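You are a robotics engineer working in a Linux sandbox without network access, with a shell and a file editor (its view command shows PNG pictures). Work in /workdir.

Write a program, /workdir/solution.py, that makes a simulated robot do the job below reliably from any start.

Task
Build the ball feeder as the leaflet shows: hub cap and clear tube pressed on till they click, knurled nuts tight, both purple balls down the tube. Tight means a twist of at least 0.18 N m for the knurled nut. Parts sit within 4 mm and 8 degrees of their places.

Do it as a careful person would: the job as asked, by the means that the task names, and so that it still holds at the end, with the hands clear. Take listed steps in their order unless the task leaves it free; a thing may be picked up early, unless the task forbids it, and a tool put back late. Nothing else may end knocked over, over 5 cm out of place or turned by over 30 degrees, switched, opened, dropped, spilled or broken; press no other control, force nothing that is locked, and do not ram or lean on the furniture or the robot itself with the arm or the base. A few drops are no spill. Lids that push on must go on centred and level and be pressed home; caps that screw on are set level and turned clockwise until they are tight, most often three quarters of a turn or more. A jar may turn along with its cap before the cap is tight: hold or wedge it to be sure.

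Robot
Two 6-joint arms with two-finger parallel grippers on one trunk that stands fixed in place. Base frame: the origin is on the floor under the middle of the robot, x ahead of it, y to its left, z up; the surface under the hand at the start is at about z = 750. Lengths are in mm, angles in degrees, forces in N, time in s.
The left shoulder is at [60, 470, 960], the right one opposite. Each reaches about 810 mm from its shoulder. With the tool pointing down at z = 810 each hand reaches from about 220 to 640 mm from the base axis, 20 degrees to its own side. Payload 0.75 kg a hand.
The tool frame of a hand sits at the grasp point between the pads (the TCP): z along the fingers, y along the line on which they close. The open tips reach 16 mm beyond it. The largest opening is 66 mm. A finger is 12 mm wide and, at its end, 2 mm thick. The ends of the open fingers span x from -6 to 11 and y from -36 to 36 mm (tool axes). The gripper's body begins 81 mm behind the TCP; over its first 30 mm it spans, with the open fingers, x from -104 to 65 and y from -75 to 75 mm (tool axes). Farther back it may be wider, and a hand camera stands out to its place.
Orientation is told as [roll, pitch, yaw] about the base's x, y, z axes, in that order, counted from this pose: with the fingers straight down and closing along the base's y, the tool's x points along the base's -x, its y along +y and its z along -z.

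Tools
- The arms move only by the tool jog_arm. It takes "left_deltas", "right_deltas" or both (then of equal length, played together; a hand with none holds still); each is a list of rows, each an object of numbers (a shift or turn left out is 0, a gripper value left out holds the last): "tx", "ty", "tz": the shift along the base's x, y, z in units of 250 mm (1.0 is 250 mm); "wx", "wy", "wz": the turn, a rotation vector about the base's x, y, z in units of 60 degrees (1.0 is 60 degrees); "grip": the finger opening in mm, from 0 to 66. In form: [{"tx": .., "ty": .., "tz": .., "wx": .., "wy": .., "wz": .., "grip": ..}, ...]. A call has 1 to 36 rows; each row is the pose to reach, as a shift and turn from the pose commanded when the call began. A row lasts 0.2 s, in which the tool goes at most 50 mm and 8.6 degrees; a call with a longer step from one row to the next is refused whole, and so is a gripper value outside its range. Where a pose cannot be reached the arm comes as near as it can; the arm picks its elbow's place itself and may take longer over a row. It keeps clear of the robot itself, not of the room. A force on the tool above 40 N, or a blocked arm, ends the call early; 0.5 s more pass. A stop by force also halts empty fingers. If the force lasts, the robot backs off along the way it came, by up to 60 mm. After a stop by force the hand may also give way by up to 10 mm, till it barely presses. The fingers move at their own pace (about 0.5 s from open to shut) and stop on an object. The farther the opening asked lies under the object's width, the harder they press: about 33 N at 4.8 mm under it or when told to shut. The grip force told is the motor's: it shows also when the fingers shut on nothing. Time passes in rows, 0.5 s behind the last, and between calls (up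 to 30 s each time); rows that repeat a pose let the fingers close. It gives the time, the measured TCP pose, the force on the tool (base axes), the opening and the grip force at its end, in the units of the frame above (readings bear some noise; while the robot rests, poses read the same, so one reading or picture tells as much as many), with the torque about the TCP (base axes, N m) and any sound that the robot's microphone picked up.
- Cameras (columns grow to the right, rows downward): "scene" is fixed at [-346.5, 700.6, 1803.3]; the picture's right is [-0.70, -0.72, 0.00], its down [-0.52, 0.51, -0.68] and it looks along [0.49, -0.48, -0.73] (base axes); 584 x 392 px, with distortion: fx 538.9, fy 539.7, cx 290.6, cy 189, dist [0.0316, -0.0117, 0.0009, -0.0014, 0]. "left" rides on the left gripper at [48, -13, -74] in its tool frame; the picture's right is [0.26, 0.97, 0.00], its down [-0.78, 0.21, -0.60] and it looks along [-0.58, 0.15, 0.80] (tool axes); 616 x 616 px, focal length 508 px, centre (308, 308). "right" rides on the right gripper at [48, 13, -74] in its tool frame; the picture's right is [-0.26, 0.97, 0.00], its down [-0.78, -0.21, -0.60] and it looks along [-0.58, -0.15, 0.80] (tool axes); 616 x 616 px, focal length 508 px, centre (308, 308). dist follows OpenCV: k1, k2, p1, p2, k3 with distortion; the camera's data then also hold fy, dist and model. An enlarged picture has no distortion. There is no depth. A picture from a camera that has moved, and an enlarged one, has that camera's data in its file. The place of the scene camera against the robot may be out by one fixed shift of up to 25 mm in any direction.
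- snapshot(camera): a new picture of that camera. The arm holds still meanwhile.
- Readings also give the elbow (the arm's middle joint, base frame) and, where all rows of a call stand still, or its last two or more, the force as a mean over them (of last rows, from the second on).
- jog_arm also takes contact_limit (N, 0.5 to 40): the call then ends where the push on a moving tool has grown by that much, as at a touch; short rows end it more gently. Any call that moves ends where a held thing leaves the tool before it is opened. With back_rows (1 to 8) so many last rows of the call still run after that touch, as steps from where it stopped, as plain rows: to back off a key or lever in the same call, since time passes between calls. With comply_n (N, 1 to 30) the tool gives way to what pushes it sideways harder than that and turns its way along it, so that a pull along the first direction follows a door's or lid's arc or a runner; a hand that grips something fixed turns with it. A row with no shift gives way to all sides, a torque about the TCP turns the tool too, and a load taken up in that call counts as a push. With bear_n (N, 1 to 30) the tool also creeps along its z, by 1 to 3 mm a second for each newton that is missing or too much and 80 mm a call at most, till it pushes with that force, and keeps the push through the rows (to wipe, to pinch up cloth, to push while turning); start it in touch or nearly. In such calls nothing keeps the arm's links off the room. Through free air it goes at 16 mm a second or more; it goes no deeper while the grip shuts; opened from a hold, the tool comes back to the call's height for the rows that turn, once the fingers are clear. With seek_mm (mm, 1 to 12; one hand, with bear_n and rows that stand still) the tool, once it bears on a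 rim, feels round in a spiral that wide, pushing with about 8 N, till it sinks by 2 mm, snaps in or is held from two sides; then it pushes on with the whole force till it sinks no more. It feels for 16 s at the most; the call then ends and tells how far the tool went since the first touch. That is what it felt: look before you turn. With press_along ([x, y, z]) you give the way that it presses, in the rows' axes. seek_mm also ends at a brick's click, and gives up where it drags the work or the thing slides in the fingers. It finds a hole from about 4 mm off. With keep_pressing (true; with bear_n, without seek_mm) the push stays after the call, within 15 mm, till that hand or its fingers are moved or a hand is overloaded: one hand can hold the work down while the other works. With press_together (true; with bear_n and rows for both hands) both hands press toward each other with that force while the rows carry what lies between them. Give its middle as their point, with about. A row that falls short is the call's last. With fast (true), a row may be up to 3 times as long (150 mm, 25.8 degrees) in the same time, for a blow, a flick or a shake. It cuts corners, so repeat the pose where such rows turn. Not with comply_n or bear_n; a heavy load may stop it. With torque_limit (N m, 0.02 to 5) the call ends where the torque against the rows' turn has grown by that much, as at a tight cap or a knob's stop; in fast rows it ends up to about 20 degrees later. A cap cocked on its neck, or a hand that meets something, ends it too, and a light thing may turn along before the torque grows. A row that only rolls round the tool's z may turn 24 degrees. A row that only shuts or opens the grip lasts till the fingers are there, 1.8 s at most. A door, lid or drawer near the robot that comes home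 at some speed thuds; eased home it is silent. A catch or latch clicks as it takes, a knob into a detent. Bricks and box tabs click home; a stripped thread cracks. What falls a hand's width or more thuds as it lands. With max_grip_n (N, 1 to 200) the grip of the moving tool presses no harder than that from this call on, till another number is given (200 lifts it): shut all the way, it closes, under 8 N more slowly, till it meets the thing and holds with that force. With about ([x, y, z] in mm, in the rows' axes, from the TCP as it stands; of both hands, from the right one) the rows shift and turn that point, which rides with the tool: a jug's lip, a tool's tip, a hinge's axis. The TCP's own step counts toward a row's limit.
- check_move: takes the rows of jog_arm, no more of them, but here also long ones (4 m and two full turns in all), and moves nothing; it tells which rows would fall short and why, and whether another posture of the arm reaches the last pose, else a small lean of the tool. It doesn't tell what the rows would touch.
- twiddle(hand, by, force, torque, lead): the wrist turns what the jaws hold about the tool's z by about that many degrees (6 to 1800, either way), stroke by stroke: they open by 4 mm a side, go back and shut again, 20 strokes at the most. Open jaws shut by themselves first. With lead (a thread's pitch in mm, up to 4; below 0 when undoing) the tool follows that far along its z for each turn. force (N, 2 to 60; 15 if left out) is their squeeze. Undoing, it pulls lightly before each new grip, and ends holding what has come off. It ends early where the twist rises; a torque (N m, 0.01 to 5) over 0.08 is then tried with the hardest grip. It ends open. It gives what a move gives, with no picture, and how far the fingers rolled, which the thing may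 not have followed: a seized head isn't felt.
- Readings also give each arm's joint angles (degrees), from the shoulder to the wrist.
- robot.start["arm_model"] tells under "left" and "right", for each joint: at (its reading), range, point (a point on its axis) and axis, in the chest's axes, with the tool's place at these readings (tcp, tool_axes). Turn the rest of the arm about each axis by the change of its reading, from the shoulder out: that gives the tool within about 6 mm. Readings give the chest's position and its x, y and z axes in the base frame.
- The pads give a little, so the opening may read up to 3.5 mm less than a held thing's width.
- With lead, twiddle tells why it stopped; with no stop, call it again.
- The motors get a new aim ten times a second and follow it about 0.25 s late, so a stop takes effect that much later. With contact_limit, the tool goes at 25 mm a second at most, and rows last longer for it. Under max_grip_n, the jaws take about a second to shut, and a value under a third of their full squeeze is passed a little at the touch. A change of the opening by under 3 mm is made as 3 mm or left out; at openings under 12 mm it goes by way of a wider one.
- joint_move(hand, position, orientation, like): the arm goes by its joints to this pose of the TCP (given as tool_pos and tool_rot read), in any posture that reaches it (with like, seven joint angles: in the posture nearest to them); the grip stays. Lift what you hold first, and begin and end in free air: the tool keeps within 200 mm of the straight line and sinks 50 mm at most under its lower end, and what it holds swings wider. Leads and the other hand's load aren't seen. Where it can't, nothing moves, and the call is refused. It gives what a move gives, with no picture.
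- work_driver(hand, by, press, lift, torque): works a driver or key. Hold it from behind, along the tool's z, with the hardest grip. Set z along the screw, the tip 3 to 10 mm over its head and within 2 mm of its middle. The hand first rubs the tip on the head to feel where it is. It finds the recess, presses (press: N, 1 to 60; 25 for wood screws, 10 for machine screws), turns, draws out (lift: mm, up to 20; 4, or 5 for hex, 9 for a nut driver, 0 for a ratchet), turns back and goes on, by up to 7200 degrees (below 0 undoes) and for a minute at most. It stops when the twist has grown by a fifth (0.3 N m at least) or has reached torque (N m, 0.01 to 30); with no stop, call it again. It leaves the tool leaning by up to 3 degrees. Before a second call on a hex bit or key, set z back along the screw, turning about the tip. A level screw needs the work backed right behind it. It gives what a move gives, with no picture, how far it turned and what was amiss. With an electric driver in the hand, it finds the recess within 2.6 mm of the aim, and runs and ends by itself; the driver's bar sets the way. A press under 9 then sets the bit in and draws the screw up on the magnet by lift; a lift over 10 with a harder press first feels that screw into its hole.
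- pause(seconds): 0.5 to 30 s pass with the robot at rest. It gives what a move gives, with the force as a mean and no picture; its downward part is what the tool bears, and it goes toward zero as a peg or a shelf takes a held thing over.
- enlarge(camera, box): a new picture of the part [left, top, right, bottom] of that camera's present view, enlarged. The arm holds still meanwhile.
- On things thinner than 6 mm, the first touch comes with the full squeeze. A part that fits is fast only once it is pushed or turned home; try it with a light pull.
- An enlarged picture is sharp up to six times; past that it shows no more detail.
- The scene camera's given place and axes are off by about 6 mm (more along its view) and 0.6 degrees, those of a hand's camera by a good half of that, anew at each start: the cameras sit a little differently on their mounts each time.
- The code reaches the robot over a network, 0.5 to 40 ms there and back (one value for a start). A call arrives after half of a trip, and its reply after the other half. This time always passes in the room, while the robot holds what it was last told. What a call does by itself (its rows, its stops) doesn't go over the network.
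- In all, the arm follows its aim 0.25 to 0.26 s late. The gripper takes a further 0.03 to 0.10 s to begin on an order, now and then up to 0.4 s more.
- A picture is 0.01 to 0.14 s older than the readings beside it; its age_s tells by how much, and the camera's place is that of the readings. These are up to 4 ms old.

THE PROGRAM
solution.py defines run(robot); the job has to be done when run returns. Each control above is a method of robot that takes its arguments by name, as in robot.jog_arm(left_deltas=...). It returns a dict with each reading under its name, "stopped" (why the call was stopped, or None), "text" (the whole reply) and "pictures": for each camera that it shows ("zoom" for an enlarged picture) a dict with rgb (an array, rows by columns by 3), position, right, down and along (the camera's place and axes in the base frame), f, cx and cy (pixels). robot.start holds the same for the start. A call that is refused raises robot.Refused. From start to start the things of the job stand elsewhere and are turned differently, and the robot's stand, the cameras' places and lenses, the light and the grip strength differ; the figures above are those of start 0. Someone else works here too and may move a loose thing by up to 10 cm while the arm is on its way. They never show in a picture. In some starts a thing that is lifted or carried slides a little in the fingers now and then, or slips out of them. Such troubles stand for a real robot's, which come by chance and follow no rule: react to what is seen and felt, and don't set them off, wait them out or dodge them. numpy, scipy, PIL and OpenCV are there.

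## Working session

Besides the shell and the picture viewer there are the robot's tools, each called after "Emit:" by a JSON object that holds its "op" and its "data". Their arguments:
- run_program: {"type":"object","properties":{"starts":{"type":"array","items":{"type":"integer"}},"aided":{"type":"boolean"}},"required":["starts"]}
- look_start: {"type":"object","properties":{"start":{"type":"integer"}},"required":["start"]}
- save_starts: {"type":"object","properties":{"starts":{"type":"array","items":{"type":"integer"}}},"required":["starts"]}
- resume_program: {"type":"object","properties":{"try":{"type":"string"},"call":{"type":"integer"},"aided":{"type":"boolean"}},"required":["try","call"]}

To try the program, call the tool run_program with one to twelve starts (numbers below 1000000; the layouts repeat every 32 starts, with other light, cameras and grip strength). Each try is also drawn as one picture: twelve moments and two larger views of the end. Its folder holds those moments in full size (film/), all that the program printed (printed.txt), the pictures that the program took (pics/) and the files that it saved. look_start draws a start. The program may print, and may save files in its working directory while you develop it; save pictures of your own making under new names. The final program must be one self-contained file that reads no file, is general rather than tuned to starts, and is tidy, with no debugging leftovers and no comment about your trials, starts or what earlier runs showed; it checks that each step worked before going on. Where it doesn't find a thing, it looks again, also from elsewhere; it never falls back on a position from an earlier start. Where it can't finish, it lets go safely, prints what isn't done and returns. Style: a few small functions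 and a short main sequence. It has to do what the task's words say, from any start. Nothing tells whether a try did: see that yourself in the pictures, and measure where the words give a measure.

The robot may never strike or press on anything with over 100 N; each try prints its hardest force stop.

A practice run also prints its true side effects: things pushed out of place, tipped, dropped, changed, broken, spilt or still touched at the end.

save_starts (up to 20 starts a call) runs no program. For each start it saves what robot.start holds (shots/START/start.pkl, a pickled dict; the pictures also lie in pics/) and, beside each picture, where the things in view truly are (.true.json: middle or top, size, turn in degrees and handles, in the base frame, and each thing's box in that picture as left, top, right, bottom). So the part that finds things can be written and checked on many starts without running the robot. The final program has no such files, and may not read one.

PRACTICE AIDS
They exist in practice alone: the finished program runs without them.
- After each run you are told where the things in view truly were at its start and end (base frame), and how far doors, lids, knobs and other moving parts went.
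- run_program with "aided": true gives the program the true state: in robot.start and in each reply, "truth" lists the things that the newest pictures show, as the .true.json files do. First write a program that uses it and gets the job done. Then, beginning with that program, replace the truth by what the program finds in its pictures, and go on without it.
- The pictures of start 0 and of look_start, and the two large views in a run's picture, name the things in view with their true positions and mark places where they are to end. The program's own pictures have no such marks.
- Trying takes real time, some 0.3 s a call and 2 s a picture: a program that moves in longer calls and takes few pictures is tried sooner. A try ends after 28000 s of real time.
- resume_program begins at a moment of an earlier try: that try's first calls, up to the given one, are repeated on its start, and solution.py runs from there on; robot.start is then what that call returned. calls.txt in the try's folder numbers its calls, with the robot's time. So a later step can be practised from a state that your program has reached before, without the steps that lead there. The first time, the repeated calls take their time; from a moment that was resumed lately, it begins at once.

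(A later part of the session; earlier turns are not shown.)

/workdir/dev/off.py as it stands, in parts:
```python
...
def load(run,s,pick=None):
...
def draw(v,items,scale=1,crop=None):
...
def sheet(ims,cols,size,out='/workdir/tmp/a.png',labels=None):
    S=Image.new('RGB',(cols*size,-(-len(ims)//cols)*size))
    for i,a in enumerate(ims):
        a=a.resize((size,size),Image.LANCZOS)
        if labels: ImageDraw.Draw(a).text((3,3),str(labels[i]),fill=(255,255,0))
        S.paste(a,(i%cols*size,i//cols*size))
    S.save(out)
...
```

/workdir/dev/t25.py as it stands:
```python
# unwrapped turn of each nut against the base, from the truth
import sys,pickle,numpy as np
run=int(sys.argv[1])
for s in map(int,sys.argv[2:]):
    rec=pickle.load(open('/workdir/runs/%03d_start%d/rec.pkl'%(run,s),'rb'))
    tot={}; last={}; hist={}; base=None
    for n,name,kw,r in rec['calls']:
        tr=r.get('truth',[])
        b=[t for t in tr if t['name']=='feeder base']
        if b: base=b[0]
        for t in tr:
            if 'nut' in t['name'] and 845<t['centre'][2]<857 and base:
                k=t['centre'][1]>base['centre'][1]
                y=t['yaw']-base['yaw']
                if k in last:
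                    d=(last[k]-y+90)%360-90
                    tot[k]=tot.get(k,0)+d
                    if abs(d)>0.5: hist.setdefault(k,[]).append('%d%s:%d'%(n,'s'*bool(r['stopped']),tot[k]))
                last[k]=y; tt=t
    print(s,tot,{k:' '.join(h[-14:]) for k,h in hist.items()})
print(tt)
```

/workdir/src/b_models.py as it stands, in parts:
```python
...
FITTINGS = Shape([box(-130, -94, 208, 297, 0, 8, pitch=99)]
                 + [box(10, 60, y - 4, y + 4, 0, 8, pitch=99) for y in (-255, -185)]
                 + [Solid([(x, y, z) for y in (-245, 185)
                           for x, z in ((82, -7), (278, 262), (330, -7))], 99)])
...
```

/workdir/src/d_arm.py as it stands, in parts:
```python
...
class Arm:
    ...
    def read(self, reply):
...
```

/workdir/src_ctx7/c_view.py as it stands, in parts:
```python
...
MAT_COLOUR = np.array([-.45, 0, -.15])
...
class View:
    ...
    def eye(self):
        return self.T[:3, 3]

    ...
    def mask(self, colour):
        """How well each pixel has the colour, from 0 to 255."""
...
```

```bash
cd /workdir && cat src/h_mount.py src/i_nut.py src/j_main.py; cat dev/hook.py dev/build.py dev/off.py
```

```text
# ---------------------------------------------------------------- mounting

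CLICKING = ("cap", "tube")
# Rounds of tries to get a part in: how far beside the seat's middle each one aims.
AIMS = [[(0, 0)] * 3, [(0, 0), (.9, 0), (-.5, .8), (-.5, -.8)],
        [(0, 0), (1.1, 1.1), (-1.1, 1.1), (-1.1, -1.1), (1.1, -1.1)]]


def check_both(bench, arm):
    """Looks at the held part and the work below it. False if the work has moved."""
    view = bench.look(arm)
    check_hold(arm, view)
    arm.place(view)
    return bench.check_base(view)


def hover(bench, arm, part):
    """Brings the part over its seat. Gives the turn that it goes in with."""
    for sure in (False, True):
        way = best_way(bench, arm, bench.seat(part), part.entry + 30)
        bench.travel(arm, arm.joints(above(bench.seat(part) @ way, part.entry + 30) @ inv(part.hold)))
        if check_both(bench, arm) or sure:
            return way
        bench.find_base()


def slide_in(bench, arm, part, way, aim):
    """Lowers the part into its seat as far as it slides. False if it met a rim and was lifted again."""
    def tool(height):
        return pose((*aim, height)) @ bench.seat(part) @ way @ inv(part.hold)

    arm.straight(tool(part.entry + 16), pace=7)
    check_both(bench, arm)
    arm.straight(tool(part.entry + 4), pace=4)
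    ends = np.outer((-1, 1), (part.kind.shape.high[0] * (not part.kind.round), 0, 0))
    line_up(arm, tool(part.entry + 4), carry(part.hold @ inv(way), ends), .5, 5)
    arm.aimed = arm.angles
    entered = part.entry == 0 or lower_to(arm, tool(max(part.entry - 4, 0)), 7.5) < 1.5
    if entered and lower_to(arm, tool(0), 7.5) < 3.5:
        say("   left %.1f" % (arm.tool() - tool(0))[2, 3], arm.force)
        return True
    say("   RIM", offset(arm.tool() @ part.hold, tool(0) @ part.hold), aim)
    arm.relax()
    arm.straight(above(arm.tool(), 12), tool(part.entry + 26))
    return False


def insert(bench, arm, part):
    """Tries to slide the part in, and measures the work anew after each round of tries."""
    for aims in AIMS:
        way = hover(bench, arm, part)
        if any(slide_in(bench, arm, part, way, aim) for aim in aims):
            return
        bench.find_base()
    raise Trouble("the %s does not go in" % part.name)


def press(arm, point):
    """Presses down on the point harder and harder. True once something clicks."""
    lowest = arm.tool()[2, 3] - 8
    for force in (8, 13, 18, 23, 28, 32, 32):
        if arm.clicked or arm.tool()[2, 3] < lowest:
            break
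        arm.push(point, .8 * (arm.force * (.5, .5, 1) - (0, 0, force)))
        say("   push", force, arm.tool()[:3, 3], arm.force)
    return arm.clicked


def mount(bench, part):
    """Fetches the part and puts it on its seat."""
    say("=====", part.name)
    arm = fetch(bench, part)
    arm.clicked = False
    insert(bench, arm, part)
    part.placed = part.name not in CLICKING or press(arm, bench.seat(part)[:3, 3])
    let_go(bench, arm)
    if not part.placed:
        raise Trouble("the %s did not click" % part.name)


def review(bench, part):
    """Looks at the work and measures where the part sits. Trouble if that is not its seat."""
    kind, part.mounted = part.kind, False
    views = bench.find_base()
    seat, others = bench.seat(part), bench.things([part])
    if part.name == "nut":
        seat[2, 3] = min(part.T[2, 3], seat[2, 3])
    for turns in ((), (-70, 0, 70)):
        views += bench.view_round(bench.busy, seat[:3, 3], 220, turns)
        score, T = refine(views, kind, seat, others, (1, 1, 2, 2, 2, 2))
        step = offset(T, seat)
        seated = norm(step[:3]) < 3 and norm(step[3:]) < 5
        upright, met = fit(views, kind.shape, pose(step[:3] * seated) @ seat, (.7, .7, .7, .1, .1, 1.5),
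                           FINE[1:4], others)
        say("   review %.2f met %.2f" % (score, met), offset(T, bench.seat(part)), offset(upright, bench.seat(part)))
        if seated if score > FOUND else met > .5:
            part.T, part.mounted = upright, True
            return
    part.T, part.placed, part.fall = T if score > FOUND else None, False, seat[:3, 3]
    raise Trouble("the %s does not sit in its place" % part.name)


def review_balls(bench, ball):
    """Looks for the last ball at the foot of the tube: it stands that high only on top of the first."""
    ball.T, ball.leads, tube = None, [], ball.host
    if ball is not bench.parts[-1]:
        return
    views = bench.find_base()
    for turns in ((), (-60, 0, 60)):
        views += bench.view_round(bench.busy, tube.T[:3, 3], 200, turns, 15)
        crown = carry(tube.T, patch(3, 1.5, (9,)))
        shares = [sample(view.mask("lilac"), view.project(crown)).mean() / 255
                  for view in views if view.shows(crown, bench.things([tube])).all()]
        say("   balls", np.array(shares))
        if shares and np.median(shares) > .5:
            return
    ball.placed = False
    raise Trouble("the tube does not show both balls")


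# ---------------------------------------------------------------- tightening the nuts

KNURL = np.array([0, 0, 10.5])
NUT_GAP = 46
NUT_DOWN = 86  # a nut that stands higher than this is not on the bridge yet


def round_nut(part, yaws, tilt):
    """Tool poses with the pads at the middle of the nut's knurl."""
    return np.array([pose(carry(part.T, KNURL)) @ hand_pose(yaw, tilt) @ pose(-PAD) for yaw in yaws])


def stroke_plan(bench, part):
    """The arm, the tilt and the yaws, in clockwise order, of the best stroke round the nut."""
    yaws, options = np.arange(360, -360, -10), []
    for arm in bench.arms:
        for tilt in range(0, 56, 5):
            tools = round_nut(part, yaws, tilt)
            angles = arm.joints(tools)
            strain = np.maximum(arm.strain(angles), arm.strain(arm.joints(above(tools, 12))))
            good = strain < 1
            lowest = above(tools[good], NUT_DOWN - 3 - part.T[2, 3])
            good[good] = [finger_room(bench, part, part.T, T, NUT_GAP) > 1 for T in lowest]
            strain[~good | (np.abs(np.diff(angles, axis=0, prepend=angles[:1])).max(1) > 25)] = np.inf
            for count in range(6, 19, 2):
                costs = np.lib.stride_tricks.sliding_window_view(strain, count).max(1)
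                first = costs.argmin()
                options.append((costs[first] + tilt / 40 + 8 / count, arm, tilt, yaws[first:first + count]))
    cost, *way = min(options, key=lambda option: option[0])
    say("stroke %.2f" % cost, way[0].side, "tilt", way[1], "yaws", way[2][0], way[2][-1], "sweep", way[2][0] - way[2][-1], way[0].joints(round_nut(part, way[2][[0, -1]], way[1])).round().ravel())
    if not np.isfinite(cost):
        raise Trouble("no hand can turn the nut")
    return way


def follow_nut(bench, part, shift):
    """Notes that the nut has shifted so, and the base with it."""
    bench.move_base(pose(shift * (1, 1, 0)) @ bench.base)
    part.T = above(part.T, shift[2])


def watch_nut(bench, arm, part):
    """Measures where the nut is."""
    score, T = refine([bench.look(arm)], part.kind, part.T, (), (2, 2, 1, .2, .2, .2))
    say("   nut %.2f" % score, T[:3, 3], "pad off", carry(inv(arm.tool()) @ T, KNURL) - PAD)
    if score < FOUND:
        raise Trouble("the nut is out of sight")
    follow_nut(bench, part, T[:3, 3] - part.T[:3, 3])


def turn(arm, middle, sweep, rate, **options):
    """Turns the hand clockwise about the upright through its point. True if it was resisted.

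    It bears down on the work, and before a quick turn waits for that push, so that the base stays put.
    """
    tool = arm.tool()
    axis = pose(carry(tool, middle))
    turns = np.r_[np.zeros(5 * (rate > 4)), np.linspace(0, sweep, int(sweep / rate) + 2)]
    poses = forward(arm.joints(np.array([axis @ spin(-a) @ inv(axis) @ tool for a in turns])))
    swings = (poses[1:] - poses[0])[:, :3].reshape(-1, 4)
    pivot = middle - np.linalg.lstsq(swings[:, :3], swings @ np.r_[middle, 1], rcond=.1)[0]
    down = unit(offset(forward(arm.joints(above(tool, -5))), poses[0])[:3])
    try:
        arm.send(offset(poses[1:], poses[0]) * (0, 0, 0, 1, 1, 1), bear_n=8, press_along=down.tolist(),
                 about=(poses[0, :3, :3] @ pivot).tolist(), **options)
    except Resisted:
        return True
    finally:
        arm.aimed, arm.slack = arm.angles, np.zeros(6)
        say("   by %.1f" % offset(tool, arm.tool())[5], "pivot", pivot - middle)
    return offset(tool, arm.tool())[5] < sweep - 12


def stroke(bench, arm, part, tilt, yaws, rate, **options):
    """Grips the nut, turns it through the yaws, lets go and swings back. True if it resisted."""
    watch_nut(bench, arm, part)
    start = round_nut(part, yaws[:1], tilt)[0]
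    arm.straight(start, pace=5)
    line_up(arm, start, [PAD], 1.8, 2)
    middle = carry(inv(arm.tool()) @ part.T, KNURL) * (1, 0, 1)
    arm.grip(0)
    say("   gripped", arm.gap, arm.reply[arm.side + "_grasp_force"], arm.force, arm.torque, "moved", carry(arm.tool(), middle) - carry(part.T, KNURL))
    if arm.gap < 21:
        raise Trouble("the grip missed the nut")
    resisted = turn(arm, middle, yaws[0] - yaws[-1], rate, **options)
    say("   turned", "RESISTED" * bool(resisted), options, carry(arm.tool(), middle) - carry(part.T, KNURL), arm.force, arm.torque, "about nut %.2f" % (arm.torque + np.cross(arm.tool()[:3, 3] - carry(arm.tool(), middle), arm.force) / 1000)[2])
    arm.push(carry(arm.tool(), middle), (0, 0, max(arm.force[2], 0)))
    arm.grip(NUT_GAP)
    say("   opened", arm.gap, carry(arm.tool(), middle) - carry(part.T, KNURL), arm.force)
    tools = round_nut(part, yaws, tilt)
    reached = max(2, norm(arm.joints(tools) - arm.angles, axis=1).argmin())
    back = [above(T, min(4.5 * k, 9)) for k, T in enumerate(tools[reached::-1])]
    arm.follow(between(arm.joints(np.array(back))), fast=True)
    return resisted


def pull_up(bench, arm, part, tilt, yaws):
    """Two slow, short strokes and a trial. True if the nut then bears the twist that is asked for."""
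    for _ in range(2):
        stroke(bench, arm, part, tilt, yaws[:4], 2, torque_limit=.4)
    return stroke(bench, arm, part, tilt, yaws[:4], 1.5, torque_limit=.19)


def tighten(bench, part):
    """Runs the nut down till it is on the bridge and resists, or goes no deeper though the pads turn."""
    say("=====", "tighten")
    arm, tilt, yaws = stroke_plan(bench, part)
    bench.travel(arm, arm.joints(round_nut(part, yaws, tilt)[0] @ pose((0, 0, -35))), NUT_GAP)
    watch_nut(bench, arm, part)
    arm.straight(above(round_nut(part, yaws, tilt)[0], 9))
    heights, two_turns = [], 720 // (yaws[0] - yaws[-1]) + 2
    while len(heights) < two_turns or heights[-two_turns] - heights[-1] > .5:
        down = part.T[2, 3] < NUT_DOWN
        resisted = stroke(bench, arm, part, tilt, yaws, 8, comply_n=2, torque_limit=.15 if down else .3)
        heights.append(part.T[2, 3])
        if down and resisted and pull_up(bench, arm, part, tilt, yaws):
            break
    arm.straight(above(arm.tool(), 40))
    review(bench, part)
    if part.T[2, 3] > NUT_DOWN:
        part.placed = part.mounted = part.T[2, 3] < part.seat[2, 3] - 1.5
        raise Trouble("the nut does not run down")


# ---------------------------------------------------------------- the job

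TRIES = 7


def note_fall(bench, part, T):
    """Notes where to look for a part that has slipped out at the pose T: it may have dropped into its seat."""
    part.fall = np.r_[carry(T, part.kind.shape.middle)[:2], 20]
    if norm((T - bench.seat(part))[:2, 3]) < 4:
        part.T, part.placed = bench.seat(part), part.name not in CLICKING


def free_hand(bench, arm):
    """Lets the hand press on nothing and raises it, opened unless it still holds its part."""
    arm.read(bench.robot.pause(seconds=1))
    part, tool = arm.held, arm.tool()
    if arm.lost_hold():
        say("   LOST", part.name, arm.gap, arm.tool()[:3, 3])
        note_fall(bench, part, tool @ part.hold)
        arm.held = None
    arm.relax()
    if bench.clearance(carry(tool, bench.load(arm))) < 20:
        if arm.held:
            arm.straight(above(tool, part.entry + 25), pace=7)
        else:
            arm.grip(max(arm.gap, min(arm.gap + 10, NUT_GAP)))
            arm.straight(tool @ pose((0, 0, -15)), above(tool @ pose((0, 0, -45)), 25))


def recover(bench, thorough):
    """Frees the hands after trouble, and finds out how the work stands."""
    for arm in bench.arms:
        free_hand(bench, arm)
    bench.find_base()
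    if thorough:
        views = [view for arm in bench.arms for view in bench.sweep(arm)]
        for part in bench.loose():
            if not bench.perched(part):
                part.T = None
        survey(bench, views)
    for arm in bench.arms:
        if arm.held:
            set_aside(bench, arm)


def explore(bench):
    """Calibrates both arms and finds the base and the parts."""
    views = [view for arm in bench.arms for view in bench.calibrate(arm)]
    bench.move_base(bench.follow_base(views)[0])
    survey(bench, views)


def install(bench, part):
    """Does one step of the leaflet, and tries again after trouble. True once it is done."""
    for attempt in range(TRIES):
        try:
            if attempt:
                recover(bench, thorough=attempt % 3 == 0)
            if not part.placed:
                mount(bench, part)
            (review_balls if part.name == "ball" else review)(bench, part)
            if part.name == "nut":
                tighten(bench, part)
            return True
        except (Trouble, ValueError) as trouble:
            say("TROUBLE", _tb.format_exc() if isinstance(trouble, ValueError) else trouble)
            print("%s: %s" % (part.name, trouble))
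    return False


def clear_hands(bench):
    """Puts down what a hand still holds, and takes both arms away from the work."""
    for _ in range(3):
        try:
            for arm in bench.arms:
                free_hand(bench, arm)
                if arm.held:
                    set_aside(bench, arm)
            for arm in bench.arms:
                bench.park(arm)
            return
        except (Trouble, ValueError) as trouble:
            print("While clearing the hands:", trouble)


def run(robot):
    bench = Bench(robot)
    say("bench", bench)
    to_do = list(bench.parts)
    try:
        explore(bench)
    except Trouble as trouble:
        print(trouble)
    else:
        while to_do and install(bench, to_do[0]):
            to_do.pop(0)
    clear_hands(bench)
    print("Not done: " + ", ".join(part.name for part in to_do) if to_do else "The ball feeder is built.")


# ================= development hook (not part of the final program)
import pickle as _pk, time as _tm, traceback as _tb, os as _os
np.set_printoptions(precision=2, suppress=True, linewidth=220)
_LOG = open('log.txt', 'w'); _REC = dict(views=[], calls=[], notes=[]); _N = [0, 0.]
_B = [None]; _TRUTH = {}
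def say(*a):
    if str(a[0]) == 'bench': _B[0] = a[1]; return
    print('%4d %6.1f' % tuple(_N), *a, file=_LOG, flush=True)
    if str(a[0]) == '=====': _REC.setdefault('states', []).append((_N[0], _state()))
_KEPT = [None]
def _keep(x): _KEPT[0] = x; return ''
def _state():
    b = _B[0]
    return _pk.dumps(dict(base=b.base, more={k: v for k, v in b.__dict__.items() if k not in ('robot', 'parts', 'arms', 'base', 'busy')}, busy=b.arms.index(b.busy), parts=[{k: v for k, v in p.__dict__.items() if k not in ('kind', 'host', 'seat', 'entry')} for p in b.parts], arms=[{**{k: v for k, v in a.__dict__.items() if k not in ('robot', 'reply', 'held')}, 'held': b.parts.index(a.held) if a.held else None} for a in b.arms]))
class _Spy:
    def __init__(s, r): s._r = r; s.start = r.start; s.Refused = r.Refused
    def __getattr__(s, name):
        def call(**kw):
            _N[0] += 1
            t = _tm.time(); r = getattr(s._r, name)(**kw); _REC['notes'].append((_N[0], name, _tm.time() - t, r.get('time_s', _N[1]) - _N[1])); _N[1] = r.get('time_s', _N[1])
            _REC['calls'].append((_N[0], name, kw, {k: v for k, v in r.items() if k != 'pictures'}))
            extra = [l for l in r['text'].split('\n') if 'out of reach' in l or not l.startswith(('left', 'right', 'chest', 'time_s', 'taken', 'truth'))]
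            if extra or r['stopped']: say('   ', name, {k: v for k, v in kw.items() if 'deltas' not in k}, '|', ' | '.join(extra))
            return r
        return call
_place = Arm.place
def _place2(arm, view):
    _place(arm, view)
    if not hasattr(view, 'rec'): view.rec = dict(n=_N[0], side=arm.side, f=view.f, centre=view.centre, given=view.given, angles=view.angles, gap=arm.gap); _REC['views'].append(view.rec)
    if _B[0]: view.rec.update(base=_B[0].base, parts=[(p.T, p.hold) for p in _B[0].parts], held=arm.held and _B[0].parts.index(arm.held))
    view.rec.update(T=view.T, fingers=[T for s, T in view.fingers], tone=view.mat_tone, tool=arm.tool(view.angles))
Arm.place = _place2
_run = run
def run(robot):
    t0 = _tm.process_time()
    try: _run(_Spy(robot))
    except Exception: say(_tb.format_exc()); print(_tb.format_exc()[-500:])
    finally:
        say('cpu', _tm.process_time() - t0); _pk.dump(_REC, open('rec.pkl', 'wb'))
import sys,glob
# usage: build.py final | build.py [extra files...]
src=''.join(open(f).read() for f in sorted(glob.glob('/workdir/src/*.py')))
if sys.argv[1:]!=['final']:
    src+=''.join(open(f).read() for f in sys.argv[1:] if not f.startswith('+'))+open('/workdir/dev/hook.py').read()+''.join(open(f[1:]).read() for f in sys.argv[1:] if f.startswith('+'))
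compile(src,'solution.py','exec'); open('/workdir/solution.py','w').write(src); print(len(src.split('\n')),'lines')
# offline helpers: load src and recorded views
import glob,pickle,sys,json,time,os,re
sys.path.insert(0,'/workdir/dev')
exec(''.join(open(f).read() for f in sorted(glob.glob('/workdir/src/*.py'))))
from PIL import Image,ImageDraw
np.set_printoptions(precision=2,suppress=True,linewidth=220)
def say(*a): print(*a)
def rundir(run,s): return '/workdir/runs/%03d_start%d'%(run,s)
def load(run,s,pick=None):
    d=rundir(run,s); rec=pickle.load(open(d+'/rec.pkl','rb'))
    fs=[f for f in sorted(glob.glob(d+'/pics/*.png'),key=lambda f:int(os.path.basename(f).split('_')[0])) if not os.path.basename(f).startswith('000_')]
    out=[]; i=-1
    for k,r in enumerate(rec['views']):
        i+=1
        while norm(np.array(json.load(open(fs[i][:-3]+'json'))['position'])-r['given'][:3,3])>.2: i+=1
        f=fs[i]
        if pick and not pick(k,r): continue
        g=r['given']; v=View(dict(rgb=np.array(Image.open(f).convert('RGB')),f=r['f'],cx=r['centre'][0]+.5,cy=r['centre'][1]+.5,position=g[:3,3],right=g[:3,0],down=g[:3,1],along=g[:3,2]),r['tone'])
        v.T=r['T']; v.fingers=[(FINGERS[k],T) for k,T in zip((-1,1),r['fingers'])]; v.rec=r; v.file=f; v.angles=r['angles']; out.append(v)
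    if run==10:
        g,X=pickle.load(open('/workdir/tmp/bund.pkl','rb')); S=(0,1,2,4,6,7,9,10,11,12,14,15)
        for v in out:
            side=v.rec['side']; x=X[S.index(s)*2+(side=='right')]; tool=pose(x[12:15],x[15:])@forward(v.angles+x[:6]); v.T=tool@pose(x[6:9],x[9:12])@rec[side][2]; v.tool=tool
            v.fingers=[(FINGERS[k],inv(v.T)@tool@pose((0,k*v.rec['gap']/2,0))) for k in(-1,1)]
    return rec,out
def draw(v,items,scale=1,crop=None):
    im=Image.fromarray(v.rgb).resize(tuple(int(x*scale) for x in v.size),Image.BICUBIC); d=ImageDraw.Draw(im)
    for it in items:
        sh,T=it[:2]; col=it[2] if len(it)>2 else (255,0,255)
        uv=v.outline(sh,T)[1]
        for x,y in (uv+.5)*scale: d.point((x,y),fill=col); d.point((x+1,y),fill=col)
    if crop is not None:
        c=(v.project(np.array(crop[0],float))+.5)*scale; h=crop[1]*scale; im=im.crop((c[0]-h,c[1]-h,c[0]+h,c[1]+h))
    return im
def sheet(ims,cols,size,out='/workdir/tmp/a.png',labels=None):
    S=Image.new('RGB',(cols*size,-(-len(ims)//cols)*size))
    for i,a in enumerate(ims):
        a=a.resize((size,size),Image.LANCZOS)
        if labels: ImageDraw.Draw(a).text((3,3),str(labels[i]),fill=(255,255,0))
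        S.paste(a,(i%cols*size,i//cols*size))
    S.save(out)
def plots(panels,cols,w=620,h=130,out='/workdir/tmp/a.png'):
    S=Image.new('RGB',(cols*w,-(-len(panels)//cols)*h),'white'); d=ImageDraw.Draw(S)
    for i,(name,series) in enumerate(panels):
        x0,y0=i%cols*w,i//cols*h; lo=min(np.min(s) for s in series); hi=max(np.max(s) for s in series)+1e-9
        d.rectangle((x0,y0,x0+w-1,y0+h-1),outline='grey'); d.text((x0+3,y0+2),'%s %.2f..%.2f'%(name,lo,hi),fill='black')
        for s,col in zip(series,('blue','red','green','orange')):
            P=[(x0+10+k*(w-20)/max(len(s)-1,1),y0+h-6-(v-lo)/(hi-lo)*(h-20)) for k,v in enumerate(s)]; d.line(P,fill=col)
            if col=='red':
                for x,y in P: d.ellipse((x-1,y-1,x+1,y+1),fill=col)
    S.save(out)
def rd(r,side):
    T=pose(np.array(r[side+'_tool_pos'])-(60,470 if side=='left' else -470,960)); T[:3,:3]=Rotation.from_euler('xyz',r[side+'_tool_rot'],degrees=True).as_matrix(); return T@FINGERS_DOWN
def scene(v):
    r=v.rec; K=kit(); it=[(BASE,r['base'],(255,0,255))] if 'base' in r else []
    for k,(T,h) in enumerate(r.get('parts',[])):
        if r['held'] is not None and r['held']==k and T is None and h is not None: it.append((K[k].kind.shape,r['tool']@h,(255,0,0)))
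        elif T is not None: it.append((K[k].kind.shape,T,(0,255,255)))
    return it
def show(run,s,ns,cols=3,size=616,box=None,over=True):
    rec,V=load(run,s,lambda k,r:r['n'] in ns); ims=[draw(v,scene(v) if over else [],1 if box is None else 2) for v in V]
    if box: ims=[im.crop([2*x for x in box]) for im in ims]
    sheet(ims,cols,size,labels=[v.rec['n'] for v in V])
def bench_at(v):
    b=Bench.__new__(Bench); b.parts=kit(); b.base=v.rec['base']
    for p,(T,h) in zip(b.parts,v.rec['parts']):
        p.T,p.hold=T,h; p.mounted=T is not None and (p.host is None or p.host.T is not None) and norm(T[:3,3]-b.seat(p)[:3,3])<9
    return b
```

```bash
cd /workdir && export OMP_NUM_THREADS=1 && grep -n "" runs/023_start6/log.txt | sed -n '/===== shelf/,$p' | grep -v " look \|base \[" | cut -c1-220 | head -50; cat dev/tr.py | head -30
```

```text
102: 117  227.1 ===== shelf
105: 121  232.7 search shelf 0.91 [  34.9 -220.     8.8] 0 | 0.12 [  47.9 -163.2   -5.1] 0 |
106: 121  232.7 plan shelf cost 7.1 [('right', 12, 'tilts', [30, 30], array([32.,  0., 51.]))]
108: 123  239.4    track 0.76 [ 0.23  0.18 -0.16  0.38 -0.12 -0.14]
110: 125  241.1    track 0.84 [ 0.06 -0.02 -0.06  0.28 -0.12 -0.08]
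111: 127  244.0    line_up 0.41 [ 0.28  0.3  -0.97] [-0.18  0.01 -0.28]
112: 128  245.7    closed 38.9 33.4 moved [ 0.26  1.2  -0.05 -0.3   0.   -0.17]
113: 130  250.1     jog_arm {} | stopped in row 4 (right hand): the held thing left the tool; the commanded pose is now the measured one
114: 130  250.1 TROUBLE the right arm: stopped in row 4 (right hand): the held thing left the tool; the commanded pose is now the measured one
115: 133  254.3    LOST shelf 0.0 [  55.55 -246.21  172.52]
119: 138  263.2 ===== shelf
123: 144  269.4 search shelf 0.38 [  58.  -232.3    1.5] 109 | 0.37 [  59.7 -229.6   -3.6] 109 |
127: 150  284.8 search shelf 0.33 [  72.4 -232.3   -2.5] 0 |
138: 172  319.8 search shelf
149: 194  350.3 search shelf
160: 216  380.8 search shelf
161: 216  380.8 TROUBLE the shelf was not found
165: 224  393.0 ===== shelf
169: 230  399.3 search shelf 0.41 [  55.9 -241.1   -7.4] 70 | 0.32 [  60.1 -226.7   -3.4] 110 |
180: 252  435.2 search shelf 0.27 [  77.  -204.1    0.9] 0 |
184: 258  443.2 search shelf 0.16 [  52.  -238.9   23.7] 111 |
195: 280  478.7 search shelf
206: 302  509.1 search shelf
207: 302  509.1 TROUBLE the shelf was not found
221: 332  550.7 search wheel 0.93 [ -1.  223.1   0.8] 0 | 0.08 [ -99.  -391.9   -9.4] 0 |
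222: 332  550.7 search shelf
223: 332  550.7 search bridge 0.87 [ -38.1 -219.8    1.1] 0 |
224: 332  550.7 search cap 0.85 [-180.    40.8   -1.8] 31 |
225: 332  550.7 search nut 0.80 [-173.1  -26.4    0.9] 8 | 0.79 [-36.8 108.    0.7] 0 |
226: 332  550.7 search ball 0.91 [-141.   154.1    0.7] 0 | 0.91 [ 10.7 351.8  -6.3] 0 |
227: 332  550.7 search tube 0.76 [-114.   158.9   12.2] 90 | 0.39 [  95.9 -355.     5.4] 90 |
228: 332  550.7 ===== shelf
232: 338  566.0 search shelf 0.46 [  57.1 -245.8  -10.6] 70 | 0.34 [  45.9 -225.8   20.4] 70 |
236: 344  582.5 search shelf
247: 366  619.8 search shelf
258: 388  650.3 search shelf
269: 410  680.9 search shelf
270: 410  680.9 TROUBLE the shelf was not found
278: 418  693.3 ===== shelf
282: 424  701.1 search shelf 0.40 [  58.5 -256.3  -14.2] 70 | 0.33 [  51.6 -222.1    4.3] 70 |
293: 446  737.1 search shelf
304: 468  767.6 search shelf
315: 490  798.2 search shelf
316: 490  798.2 TROUBLE the shelf was not found
320: 498  810.5 ===== shelf
324: 504  816.8 search shelf 0.33 [  58.9 -247.2  -17.9] 72 |
335: 526  849.8 search shelf
346: 548  880.4 search shelf
357: 570  911.0 search shelf
358: 570  911.0 TROUBLE the shelf was not found
# usage: tr.py run start name from to : truth changes of a thing
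import sys,pickle
run,s,key,a,b=int(sys.argv[1]),int(sys.argv[2]),sys.argv[3],int(sys.argv[4]),int(sys.argv[5])
rec=pickle.load(open('/workdir/runs/%03d_start%d/rec.pkl'%(run,s),'rb')); last=None; o=[]
for n,name,kw,r in rec['calls']:
    if a<=n<=b and 'truth' in r:
        t=[(*map(int,t['centre']),'t%d'%t['tilt']) for t in r['truth'] if key in t['name']]
        if t!=last: o.append('%d%s:%s'%(n,name[0],str(t).replace(' ','').replace("'",'')[1:-1]))
        last=t
print(' '.join(o))
```

```bash
cd /workdir && export OMP_NUM_THREADS=1 && python3 - <<'E'
exec(open('dev/off.py').read())
rec,V=load(23,6,lambda k,r:138<r['n']<=150)
print([v.rec['n'] for v in V])
sheet([draw(v,[(FITTINGS,np.eye(4))]) for v in V[:6]],3,500,labels=[v.rec['n'] for v in V])
for n,name,kw,r in rec['calls']:
    if n in (140,144) and 'truth' in r:
        for t in r['truth']:
            if 'shelf' in t['name'] or 'leaf' in t['name']: print(n,{k:v for k,v in t.items() if k!='box'})
E
```

```text
[140, 142, 144, 146, 148, 150]
140 {'name': 'shelf plate', 'centre': [607.0, -281.0, 764.0], 'size': [144.0, 40.0, 5.0], 'yaw': -89.0, 'tilt': 28, 'foot_top_z': [751.0, 776.0]}
140 {'name': 'ball feeder leaflet', 'centre': [722.0, -70.0, 883.0], 'size': [420.0, 193.0, 265.0], 'yaw': -90.0, 'tilt': 0, 'foot_top_z': [750.0, 1015.0]}
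144 {'name': 'shelf plate', 'centre': [607.0, -281.0, 764.0], 'size': [144.0, 40.0, 5.0], 'yaw': -89.0, 'tilt': 28, 'foot_top_z': [751.0, 776.0]}
144 {'name': 'ball feeder leaflet', 'centre': [722.0, -70.0, 883.0], 'size': [420.0, 193.0, 265.0], 'yaw': -90.0, 'tilt': 0, 'foot_top_z': [750.0, 1015.0]}
```

View /workdir/tmp/a.png

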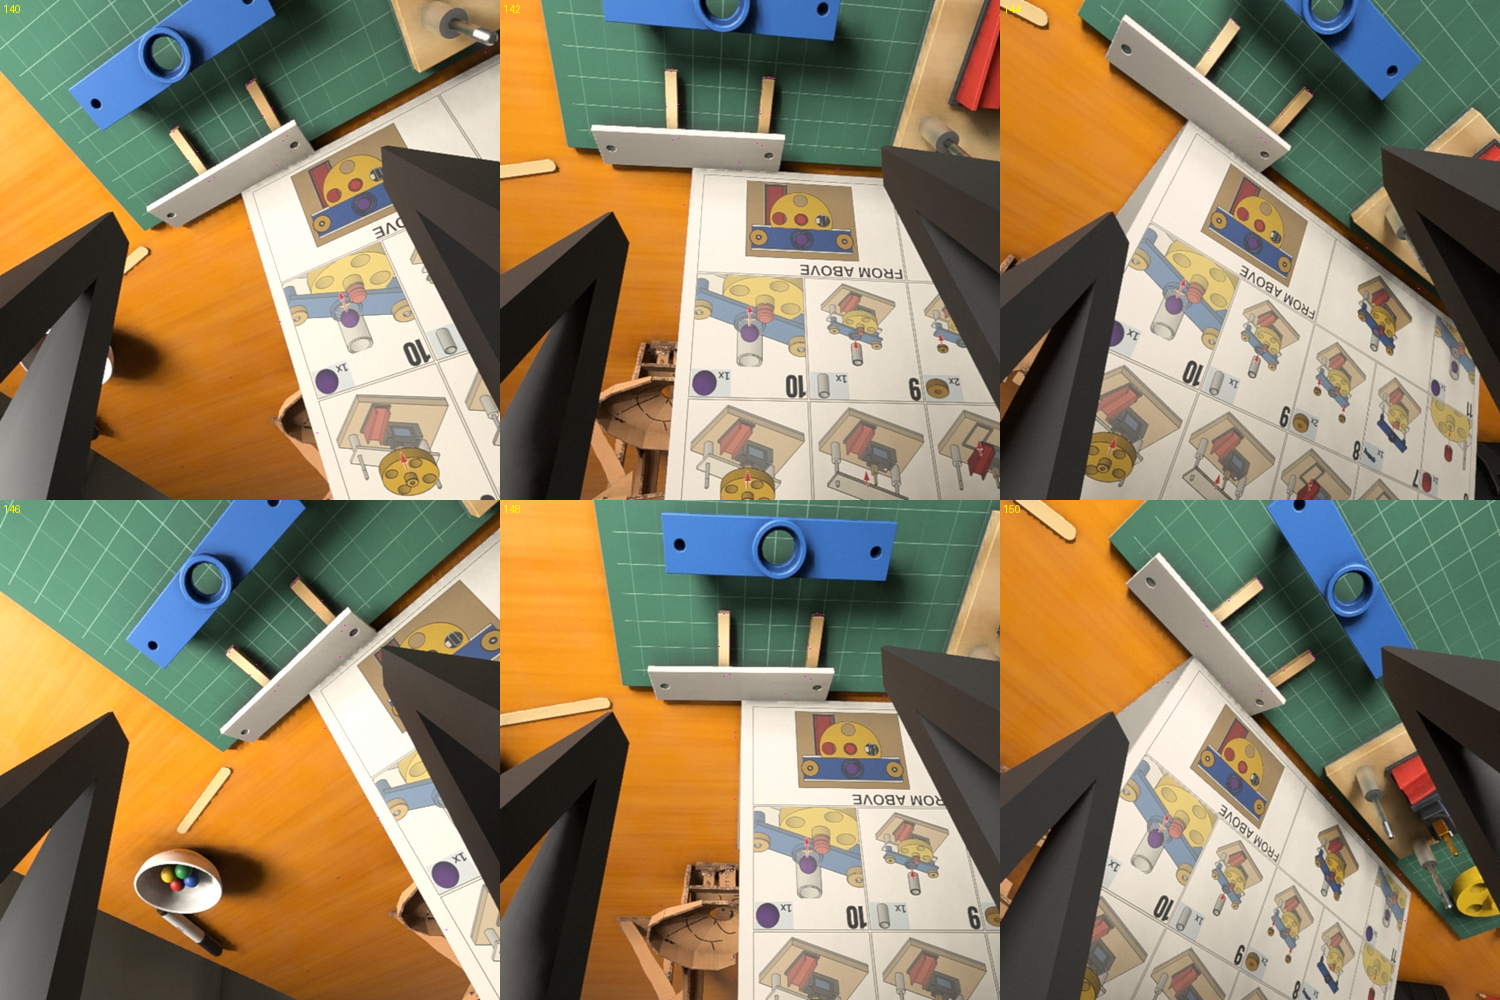

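```bash
cd /workdir && export OMP_NUM_THREADS=1 && python3 - <<'E'
exec(open('dev/off.py').read())
rec,V=load(23,6,lambda k,r:138<r['n']<=150)
sheet([Image.fromarray(v.mask('white')).convert('RGB') for v in V[:3]]+[Image.fromarray(v.mask('white')).convert('RGB') for v in V[3:6]],3,400,labels=[v.rec['n'] for v in V])
v=V[1]
print(v.mat_tone, np.exp(v.mat_tone))
for u in [(250,180),(150,180),(300,170),(400,225),(280,330)]:
    p=v.rgb[u[1],u[0]]; l=np.log(p+4.)+MAT_COLOUR-v.mat_tone; print(u,p,l[0]-l[1],l[2]-l[1],l.max())
E
```

```text
[4.3  4.7  4.49] [ 74. 110.  89.]
(250, 180) [167 157 143] 0.006674464106443345 -0.02912778214545053 0.3875984632984899
(150, 180) [157 148 135] 0.003939116726432879 -0.02756259165530839 0.32733927178029276
(300, 170) [192 181 168] 0.00417410674043861 -0.011017352204595099 0.5240495660263464
(400, 225) [229 219 201] -0.009718045306172485 -0.02231779626143382 0.7066914056677023
(280, 330) [253 243 229] -0.013896979144511157 0.003494112997999288 0.8124020838335602
```

View /workdir/tmp/a.png

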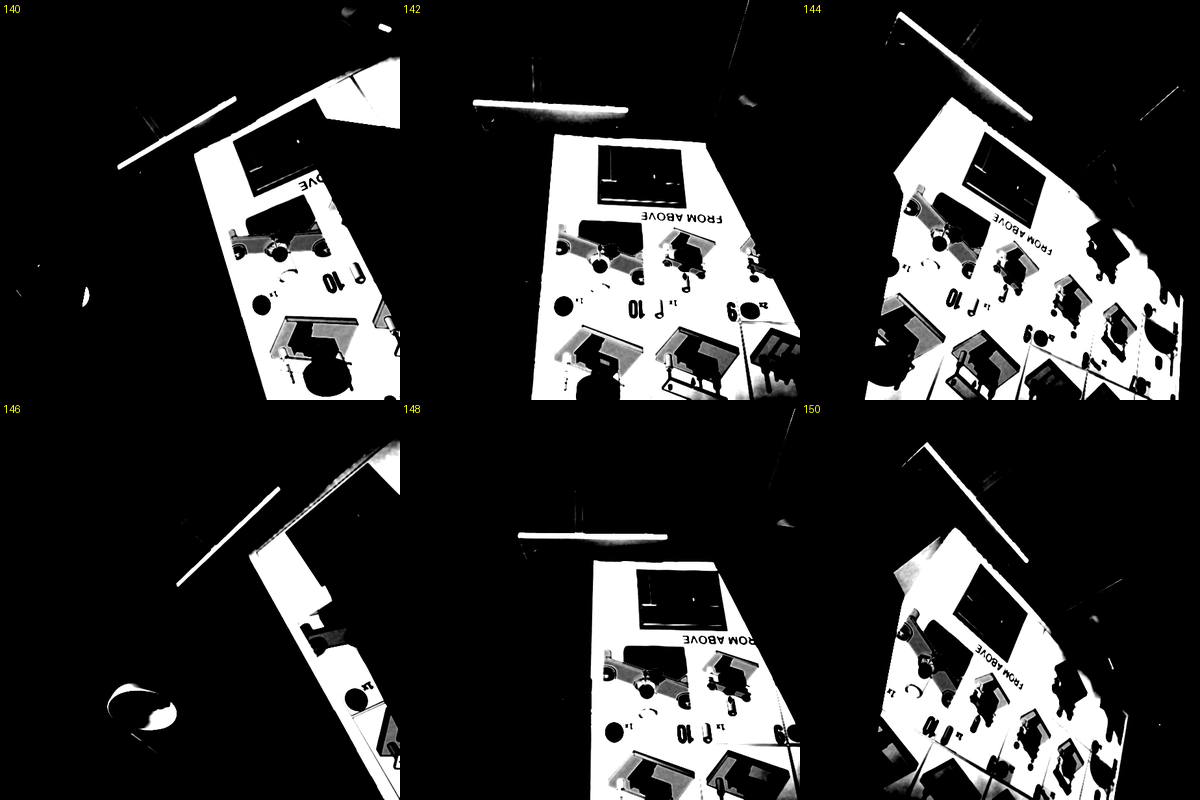

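```bash
cd /workdir && for f in runs/01[4-9]_start*/log.txt runs/02*_start*/log.txt; do awk -v f=$f '/=====/{p=$4} /^ *[0-9]+ +[0-9.]+ plan/{g=$0; sub(/.*cost/,"",g)} /closed/{t=$2} /SLID|LOST/{s=$0; sub(/^ *[0-9]+ +[0-9.]+ +/,"",s); print substr(f,6,12),p,"dt",$2-t,substr(s,1,70),substr(g,1,45)}' $f; done; ls -d runs/01[4-9]* runs/02* | tr '\n' ' '
```

```text
018_start1/l cap dt 6.6 SLID 0.85 [  1.47  -0.02  -2.37   0.   -10.33  -0.  ]  1.6 [('right', 0, 'tilts', [2, 0], array([ 1
018_start12/ nut dt 22.5 SLID 0.76 [ -2.77  -0.04   3.3    0.   -15.54   0.  ]  2.4 [('right', 0, 'tilts', [6, 5], array([ 4
018_start12/ nut dt 4.2 SLID 0.51 [ -0.8   -0.01  -0.6    0.   -25.24   0.  ]  0.5 [('right', 0, 'tilts', [7, 5], array([ 4
018_start14/ servo dt 10.3 SLID 0.64 [-1.11 -0.02  6.77  0.15  2.42 -0.11]  0.3 [('left', 1, 'tilts', [10, 10], array([ 
018_start14/ wheel dt 144.2 SLID 0.60 [-0.19 -0.15  4.43  0.05  0.55  0.01]  0.0 [('left', 8, 'tilts', [5, 5], array([ 1.
018_start6/l cap dt 9.6 SLID 0.86 [-0.26 -0.1   0.62  0.01  2.39 -0.  ]  1.8 [('right', 0, 'tilts', [9, 25], array([ 
018_start6/l nut dt 4.9 SLID 0.72 [ 0.67  0.01 -1.24  0.01  4.87 -0.01]  3.6 [('left', 0, 'tilts', [38, 35], array([3
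019_start12/ nut dt 19 SLID 0.85 [-0.81 -0.07 -0.93  0.01 -8.34  0.  ]  2.0 [('left', 0, 'tilts', [4, 5], array([32.
019_start14/  dt 301.2 SLID 0.83 [  1.73  -0.32  -3.48  -0.34 -37.7    0.34]  1.1 [('right', 2, 'tilts', [0, 0], array([-2
019_start2/l  dt 449.3 SLID 0.89 [ 0.89  0.   -2.49  0.01 -3.84  0.01]  1.1 [('left', 2, 'tilts', [1, 0], array([-22
019_start6/l  dt 320 SLID 0.84 [-1.9  -0.4  -5.64 -0.27 -8.66  0.62]  1.8 [('right', 2, 'tilts', [10, 10], array([
019_start6/l  dt 375.5 SLID 0.68 [  0.49  -0.25  -3.65  -0.21 -34.82  -0.14]  1.8 [('right', 2, 'tilts', [10, 10], array([
020_start3/l shelf dt 6.6 LOST shelf 0.0 [  37.44 -278.33   77.17]  3.7 [('right', 4, 'tilts', [30, 30], array([
020_start5/l shelf dt 8.3 LOST shelf 0.0 [  53.18 -251.97  134.32]  3.0 [('right', 4, 'tilts', [25, 25], array([
020_start5/l bridge dt 8.8 SLID 0.70 [-3.18 -0.04  5.39 -0.03  2.26  0.05]  1.7 [('right', 2, 'tilts', [35, 35], array([
020_start7/l nut dt 10.5 LOST nut 0.0 [ 26.23   4.75 148.08]  0.9 [('right', 0, 'tilts', [0, 0], array([32
023_start11/ nut dt 8.7 LOST nut 0.0 [ -18.66 -215.35  142.49]  2.1 [('right', 0, 'tilts', [25, 25], array([
023_start14/ shelf dt 9.3 LOST shelf 0.0 [  55.65 -108.02  139.59]  3.8 [('right', 12, 'tilts', [5, 5], array([3
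023_start2/l bridge dt 61.7 SLID 0.66 [-2.4   0.13 -1.26 -0.03  3.15  0.09]  5.9 [('right', 0, 'tilts', [29, 30], array([
023_start6/l servo dt 6.2 SLID 0.69 [-1.32  0.13  5.15  0.01  0.41 -0.01]  6.2 [('left', 1, 'tilts', [15, 15], array([-
023_start6/l shelf dt 8.6 LOST shelf 0.0 [  55.55 -246.21  172.52]  7.1 [('right', 12, 'tilts', [30, 30], array(
023_start7/l chute dt 4.9 SLID 0.80 [-0.33 -0.08  1.13  0.03 14.05 -0.67]  1.5 [('right', 2, 'tilts', [5, 5], array([-2
023_start7/l bridge dt 8.6 LOST bridge 0.0 [  19.42 -304.58  141.32]  3.6 [('right', 3, 'tilts', [1, 0], array([32
runs/014_start0 runs/014_start6 runs/015_start0 runs/016_start0 runs/017_start0 runs/018_start1 runs/018_start10 runs/018_start12 runs/018_start14 runs/018_start2 runs/018_start6 runs/019_start12 runs/019_start14 runs/019_start2 runs/019_start6 runs/020_start3 runs/020_start4 runs/020_start5 runs/020_start6 runs/020_start7 runs/020_start8 runs/021_start0 runs/021_start4 runs/021_start5 runs/021_start6 runs/021_start7 runs/021_start8 runs/022_start6 runs/023_start0 runs/023_start11 runs/023_start12 runs/023_start14 runs/023_start2 runs/023_start6 runs/023_start7 
```

```bash
cd /workdir && export OMP_NUM_THREADS=1 && python3 dev/t25.py 23 2 12 14 | cut -c1-600; python3 dev/t23.py 23 2 2>&1 | tail -20 | cut -c1-300
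```

```text
2 {True: 2200.0, False: 2224.0} {True: '398:2199 405:2200 440:2201 456:2200 457:2201 470:2200 472:2201 484:2200 505:2201 514:2200 519:2201 527:2200 556:2201 571:2200', False: '598:1912 599:1913 605:2002 606:2003 612:2092 613:2094 618:2095 619s:2180 620:2179 627:2210 628:2211 634:2224 635:2225 640:2224'}
12 {True: 2191.0, False: 2206.0} {True: '382:1806 388:1807 389:1937 396:2067 403s:2174 404:2173 410:2187 411:2188 417:2187 418:2191 426:2192 462:2191 497:2192 576:2191', False: '542:1686 543:1687 548:1686 549:1856 555:1855 556:2022 562:2023 563s:2191 564:2190 570:2202 571:2203 576:2202 577:2205 578:2206'}
14 {True: 2093.0, False: 2217.0} {True: '487:1692 495:1693 496:1722 504:1723 505:1752 506:1753 514:1923 521:2093 570:2094 571:2093 584:2094 585s:2093 668:2094 692:2093', False: '629:1523 638:1693 639:1694 644:1692 645s:1787 654:1816 662:1846 668:1845 669:1875 677:2044 684s:2189 691:2215 698:2216 699:2217'}
{'name': 'knurled nut', 'centre': [430.0, -53.0, 848.0], 'size': [26.0, 26.0, 14.0], 'yaw': -42.0, 'tilt': 0, 'foot_top_z': [841.0, 855.0]}
other [ -1.  -9.   7. 508.]
nut [ 0.  0.  0. 46.]
line_up [  0.   0.   0. 190.]
gripped [ 4.  3. -1. 44.]
turned comply [ -5. -19.  12.  36.]
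opened [-2. -3.  1. 44.]
turned comply stop [0. 0. 0. 2.]
turned slow [0. 0. 0. 4.]
turned slow stop [0. 0. 0. 2.]
299:0,0 306:0,0 314:0,0 321:0,0 328:0,0 335:0,0 342:0,0 349:0,0 356:0,0 363:0,0 370:0,0 377:0,0 384:0,0 391:0,0s 398:0,0 405:0,0 412:0,0s 456:0,-1 463:-2,-2 470:0,-1 477:-1,-1 484:-1,-1 491:-1,-1 498:-1,-2 505:-1,-1 512:-1,-2 519:0,-1 526:0,0 533:0,-1 542:1,0 549:0,-1 556:-1,0 563:1,0 570:0,-1 577:0
```

```bash
cd /workdir && awk '$1>=425 && $1<=530' runs/023_start14/log.txt | grep -v " look \|line_up\| opened\| base \[" | cut -c1-200 | head -90
```

```text
 427  843.0    nut 0.74 [33.97 62.04 87.88] pad off [ 0.83 -1.44 14.56]
 429  845.9    gripped 24.5 33.2 [ 6.2 -6.2 -0.5] [ 0.28 -0.01  0.03] moved [-0.27 -0.61  0.08]
 430  851.8    by 169.0 pivot [-0.   -0.08 -0.  ]
 430  851.8    turned  {'comply_n': 2, 'torque_limit': 0.3} [-0.89 -0.76 -0.56] [-3.8  5.5 12.1] [-0.15 -0.06  0.08] about nut 0.06
 434  856.4    nut 0.75 [33.86 61.83 87.44] pad off [ 0.9  -1.17  7.45]
 436  859.0    gripped 24.8 33.3 [ 4.7 -5.4  0.1] [ 0.23  0.12 -0.03] moved [ 0.33 -0.41  0.21]
 437  865.0    by 169.4 pivot [-0.04 -0.08  0.  ]
 437  865.0    turned  {'comply_n': 2, 'torque_limit': 0.3} [-0.55 -0.71 -0.51] [-5.2  4.1  5.3] [-0.22 -0.13  0.08] about nut 0.07
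 441  869.7    nut 0.73 [34.5  61.59 87.23] pad off [-1.99 -2.77  2.22]
 443  872.6    gripped 24.5 33.0 [ 1.3 -1.6 -1. ] [-0.07 -0.19 -0.01] moved [-0.31  0.1  -0.37]
 444  878.7    by 169.4 pivot [-0.04 -0.12 -0.  ]
 444  878.7    turned  {'comply_n': 2, 'torque_limit': 0.3} [-2.4  -0.54 -1.7 ] [-1.3 -0.1 10.6] [0.09 0.08 0.13] about nut 0.13
 448  883.3    nut 0.73 [35.02 61.66 86.71] pad off [-0.2   0.16 11.71]
 450  886.4    gripped 24.5 33.0 [-0.9 -0.3 -0.5] [-0.22 -0.14  0.01] moved [-1.22  0.21 -0.22]
 451  892.4    by 169.3 pivot [-0.02 -0.12 -0.  ]
 451  892.4    turned  {'comply_n': 2, 'torque_limit': 0.3} [-1.61 -0.36 -1.24] [-4.   3.7  8. ] [-0.23 -0.1   0.06] about nut 0.04
 455  897.0    nut 0.68 [35.58 62.35 83.98] pad off [-0.29 -1.14 11.55]
 457  899.7    gripped 24.8 32.7 [ 6.  -7.2 -0.1] [ 0.29  0.09 -0.02] moved [ 0.03 -0.51 -0.01]
 458  905.6    by 169.5 pivot [-0.01 -0.08 -0.  ]
 458  905.6    turned  {'comply_n': 2, 'torque_limit': 0.3} [-3.34 -1.19 -0.72] [-5.8  4.7  4.5] [-0.12 -0.11  0.05] about nut 0.03
 462  910.2    nut 0.66 [35.04 62.36 84.81] pad off [ 1.26 -2.21  3.81]
 464  912.7    gripped 24.5 32.5 [ 5.8 -6.4  0.5] [ 0.27  0.14 -0.03] moved [ 0.03 -0.6   0.21]
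 465  919.4    by 169.2 pivot [-0.  -0.1 -0. ]
 465  919.4    turned  {'comply_n': 2, 'torque_limit': 0.15} [-2.03 -1.11 -0.55] [-2.3  1.1 12.4] [-0.09 -0.01  0.09] about nut 0.09
 469  924.0    nut 0.72 [34.93 62.33 85.27] pad off [-0.1  -2.1  10.04]
 472  929.4    gripped 24.5 33.0 [-2.1  2.4  2.3] [-0.25  0.02  0.02] moved [-0.58 -0.11 -0.82]
 473  935.4    by 169.5 pivot [-0.04 -0.05  0.  ]
 473  935.4    turned  {'comply_n': 2, 'torque_limit': 0.15} [-0.78 -0.36 -1.6 ] [-2.1  1.5 10.8] [-0.1  -0.06  0.08] about nut 0.07
 477  940.0    nut 0.72 [34.77 62.6  84.52] pad off [-0.18 -3.26 15.05]
 479  943.3    gripped 24.5 32.7 [ 1.8 -2.5 -0.9] [ 0.01 -0.16  0.01] moved [-1.1   0.04 -0.25]
 480  948.7     jog_arm {'bear_n': 8, 'press_along': [-0.006165046829589728, -0.008871426388539938, -0.9999416432929582], 'about': [-3.6658138239823383, 0.17079758570738243, -6.485244582240904], 'comp
 480  948.7    by 136.1 pivot [-0.03 -0.13 -0.  ]
 480  948.7    turned RESISTED {'comply_n': 2, 'torque_limit': 0.15} [-0.73 -0.67 -1.  ] [-0.7 -0.8  3.9] [-0.12 -0.09 -0.04] about nut -0.04
 484  953.0    nut 0.72 [34.74 62.8  83.96] pad off [ 0.1  -2.32 12.37]
 486  956.3    gripped 24.5 32.9 [ 1.3 -0.9 -0.8] [-0.01 -0.2   0.  ] moved [-0.11 -0.24 -0.28]
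 487  960.1    by 29.4 pivot [ 0.02 -0.09 -0.  ]
 487  960.1    turned  {'torque_limit': 0.4} [ 0.38 -1.09 -0.62] [-7.8  6.3 12. ] [0.31 0.11 0.02] about nut 0.03
 491  963.5    nut 0.74 [35.99 62.62 84.38] pad off [ 1.75 -1.47  5.43]
 495  972.4    gripped 24.5 32.8 [-4.5  3.7  1.8] [-0.15 -0.09 -0.01] moved [-0.27  0.53  0.02]
 496  976.2    by 29.5 pivot [ 0.05 -0.09 -0.  ]
 496  976.2    turned  {'torque_limit': 0.4} [-0.07  0.27 -0.61] [-5.4  5.2  9.7] [0.29 0.02 0.02] about nut 0.03
 500  979.6    nut 0.73 [35.96 63.57 84.16] pad off [ 2.61 -1.51  3.03]
 504  987.9    gripped 24.1 32.8 [-2.4  3.1  4.3] [-0.07 -0.03  0.02] moved [ 0.19 -0.42 -0.31]
 505  992.7    by 29.5 pivot [-0.   -0.03  0.  ]
 505  992.7    turned  {'torque_limit': 0.19} [ 0.46 -0.95 -0.57] [-1.3  0.7  9.7] [0.1  0.16 0.01] about nut 0.01
 509  996.1    nut 0.71 [36.12 63.47 84.39] pad off [ 1.6  -1.82  5.27]
 513 1005.5    gripped 24.5 33.2 [-2.4  2.2  2.6] [-0.21 -0.05  0.02] moved [ 0.35 -0.45 -0.02]
 514 1011.5    by 169.4 pivot [-0.02 -0.05  0.  ]
 514 1011.5    turned  {'comply_n': 2, 'torque_limit': 0.15} [-1.28 -0.83 -1.  ] [-3.3  3.   9.3] [-0.17 -0.12  0.05] about nut 0.04
 518 1016.1    nut 0.75 [36.09 63.5  83.58] pad off [ 0.69 -2.06  8.09]
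 520 1019.2    gripped 24.8 32.8 [ 5.4 -6.4 -0.3] [0.33 0.05 0.04] moved [ 0.04 -0.48 -0.09]
 521 1025.2    by 169.1 pivot [-0.04 -0.1  -0.  ]
 521 1025.2    turned  {'comply_n': 2, 'torque_limit': 0.15} [-0.22 -1.02 -0.63] [-1.8  1.9 12.6] [0.05 0.04 0.03] about nut 0.02
 529 1036.4    review 0.73 met 0.72 [ 0.54 -0.16 -6.96  0.07 -0.16  0.09] [ 0.54 -0.2  -6.94 -0.    0.    0.02]
 529 1036.4 ===== nut
```

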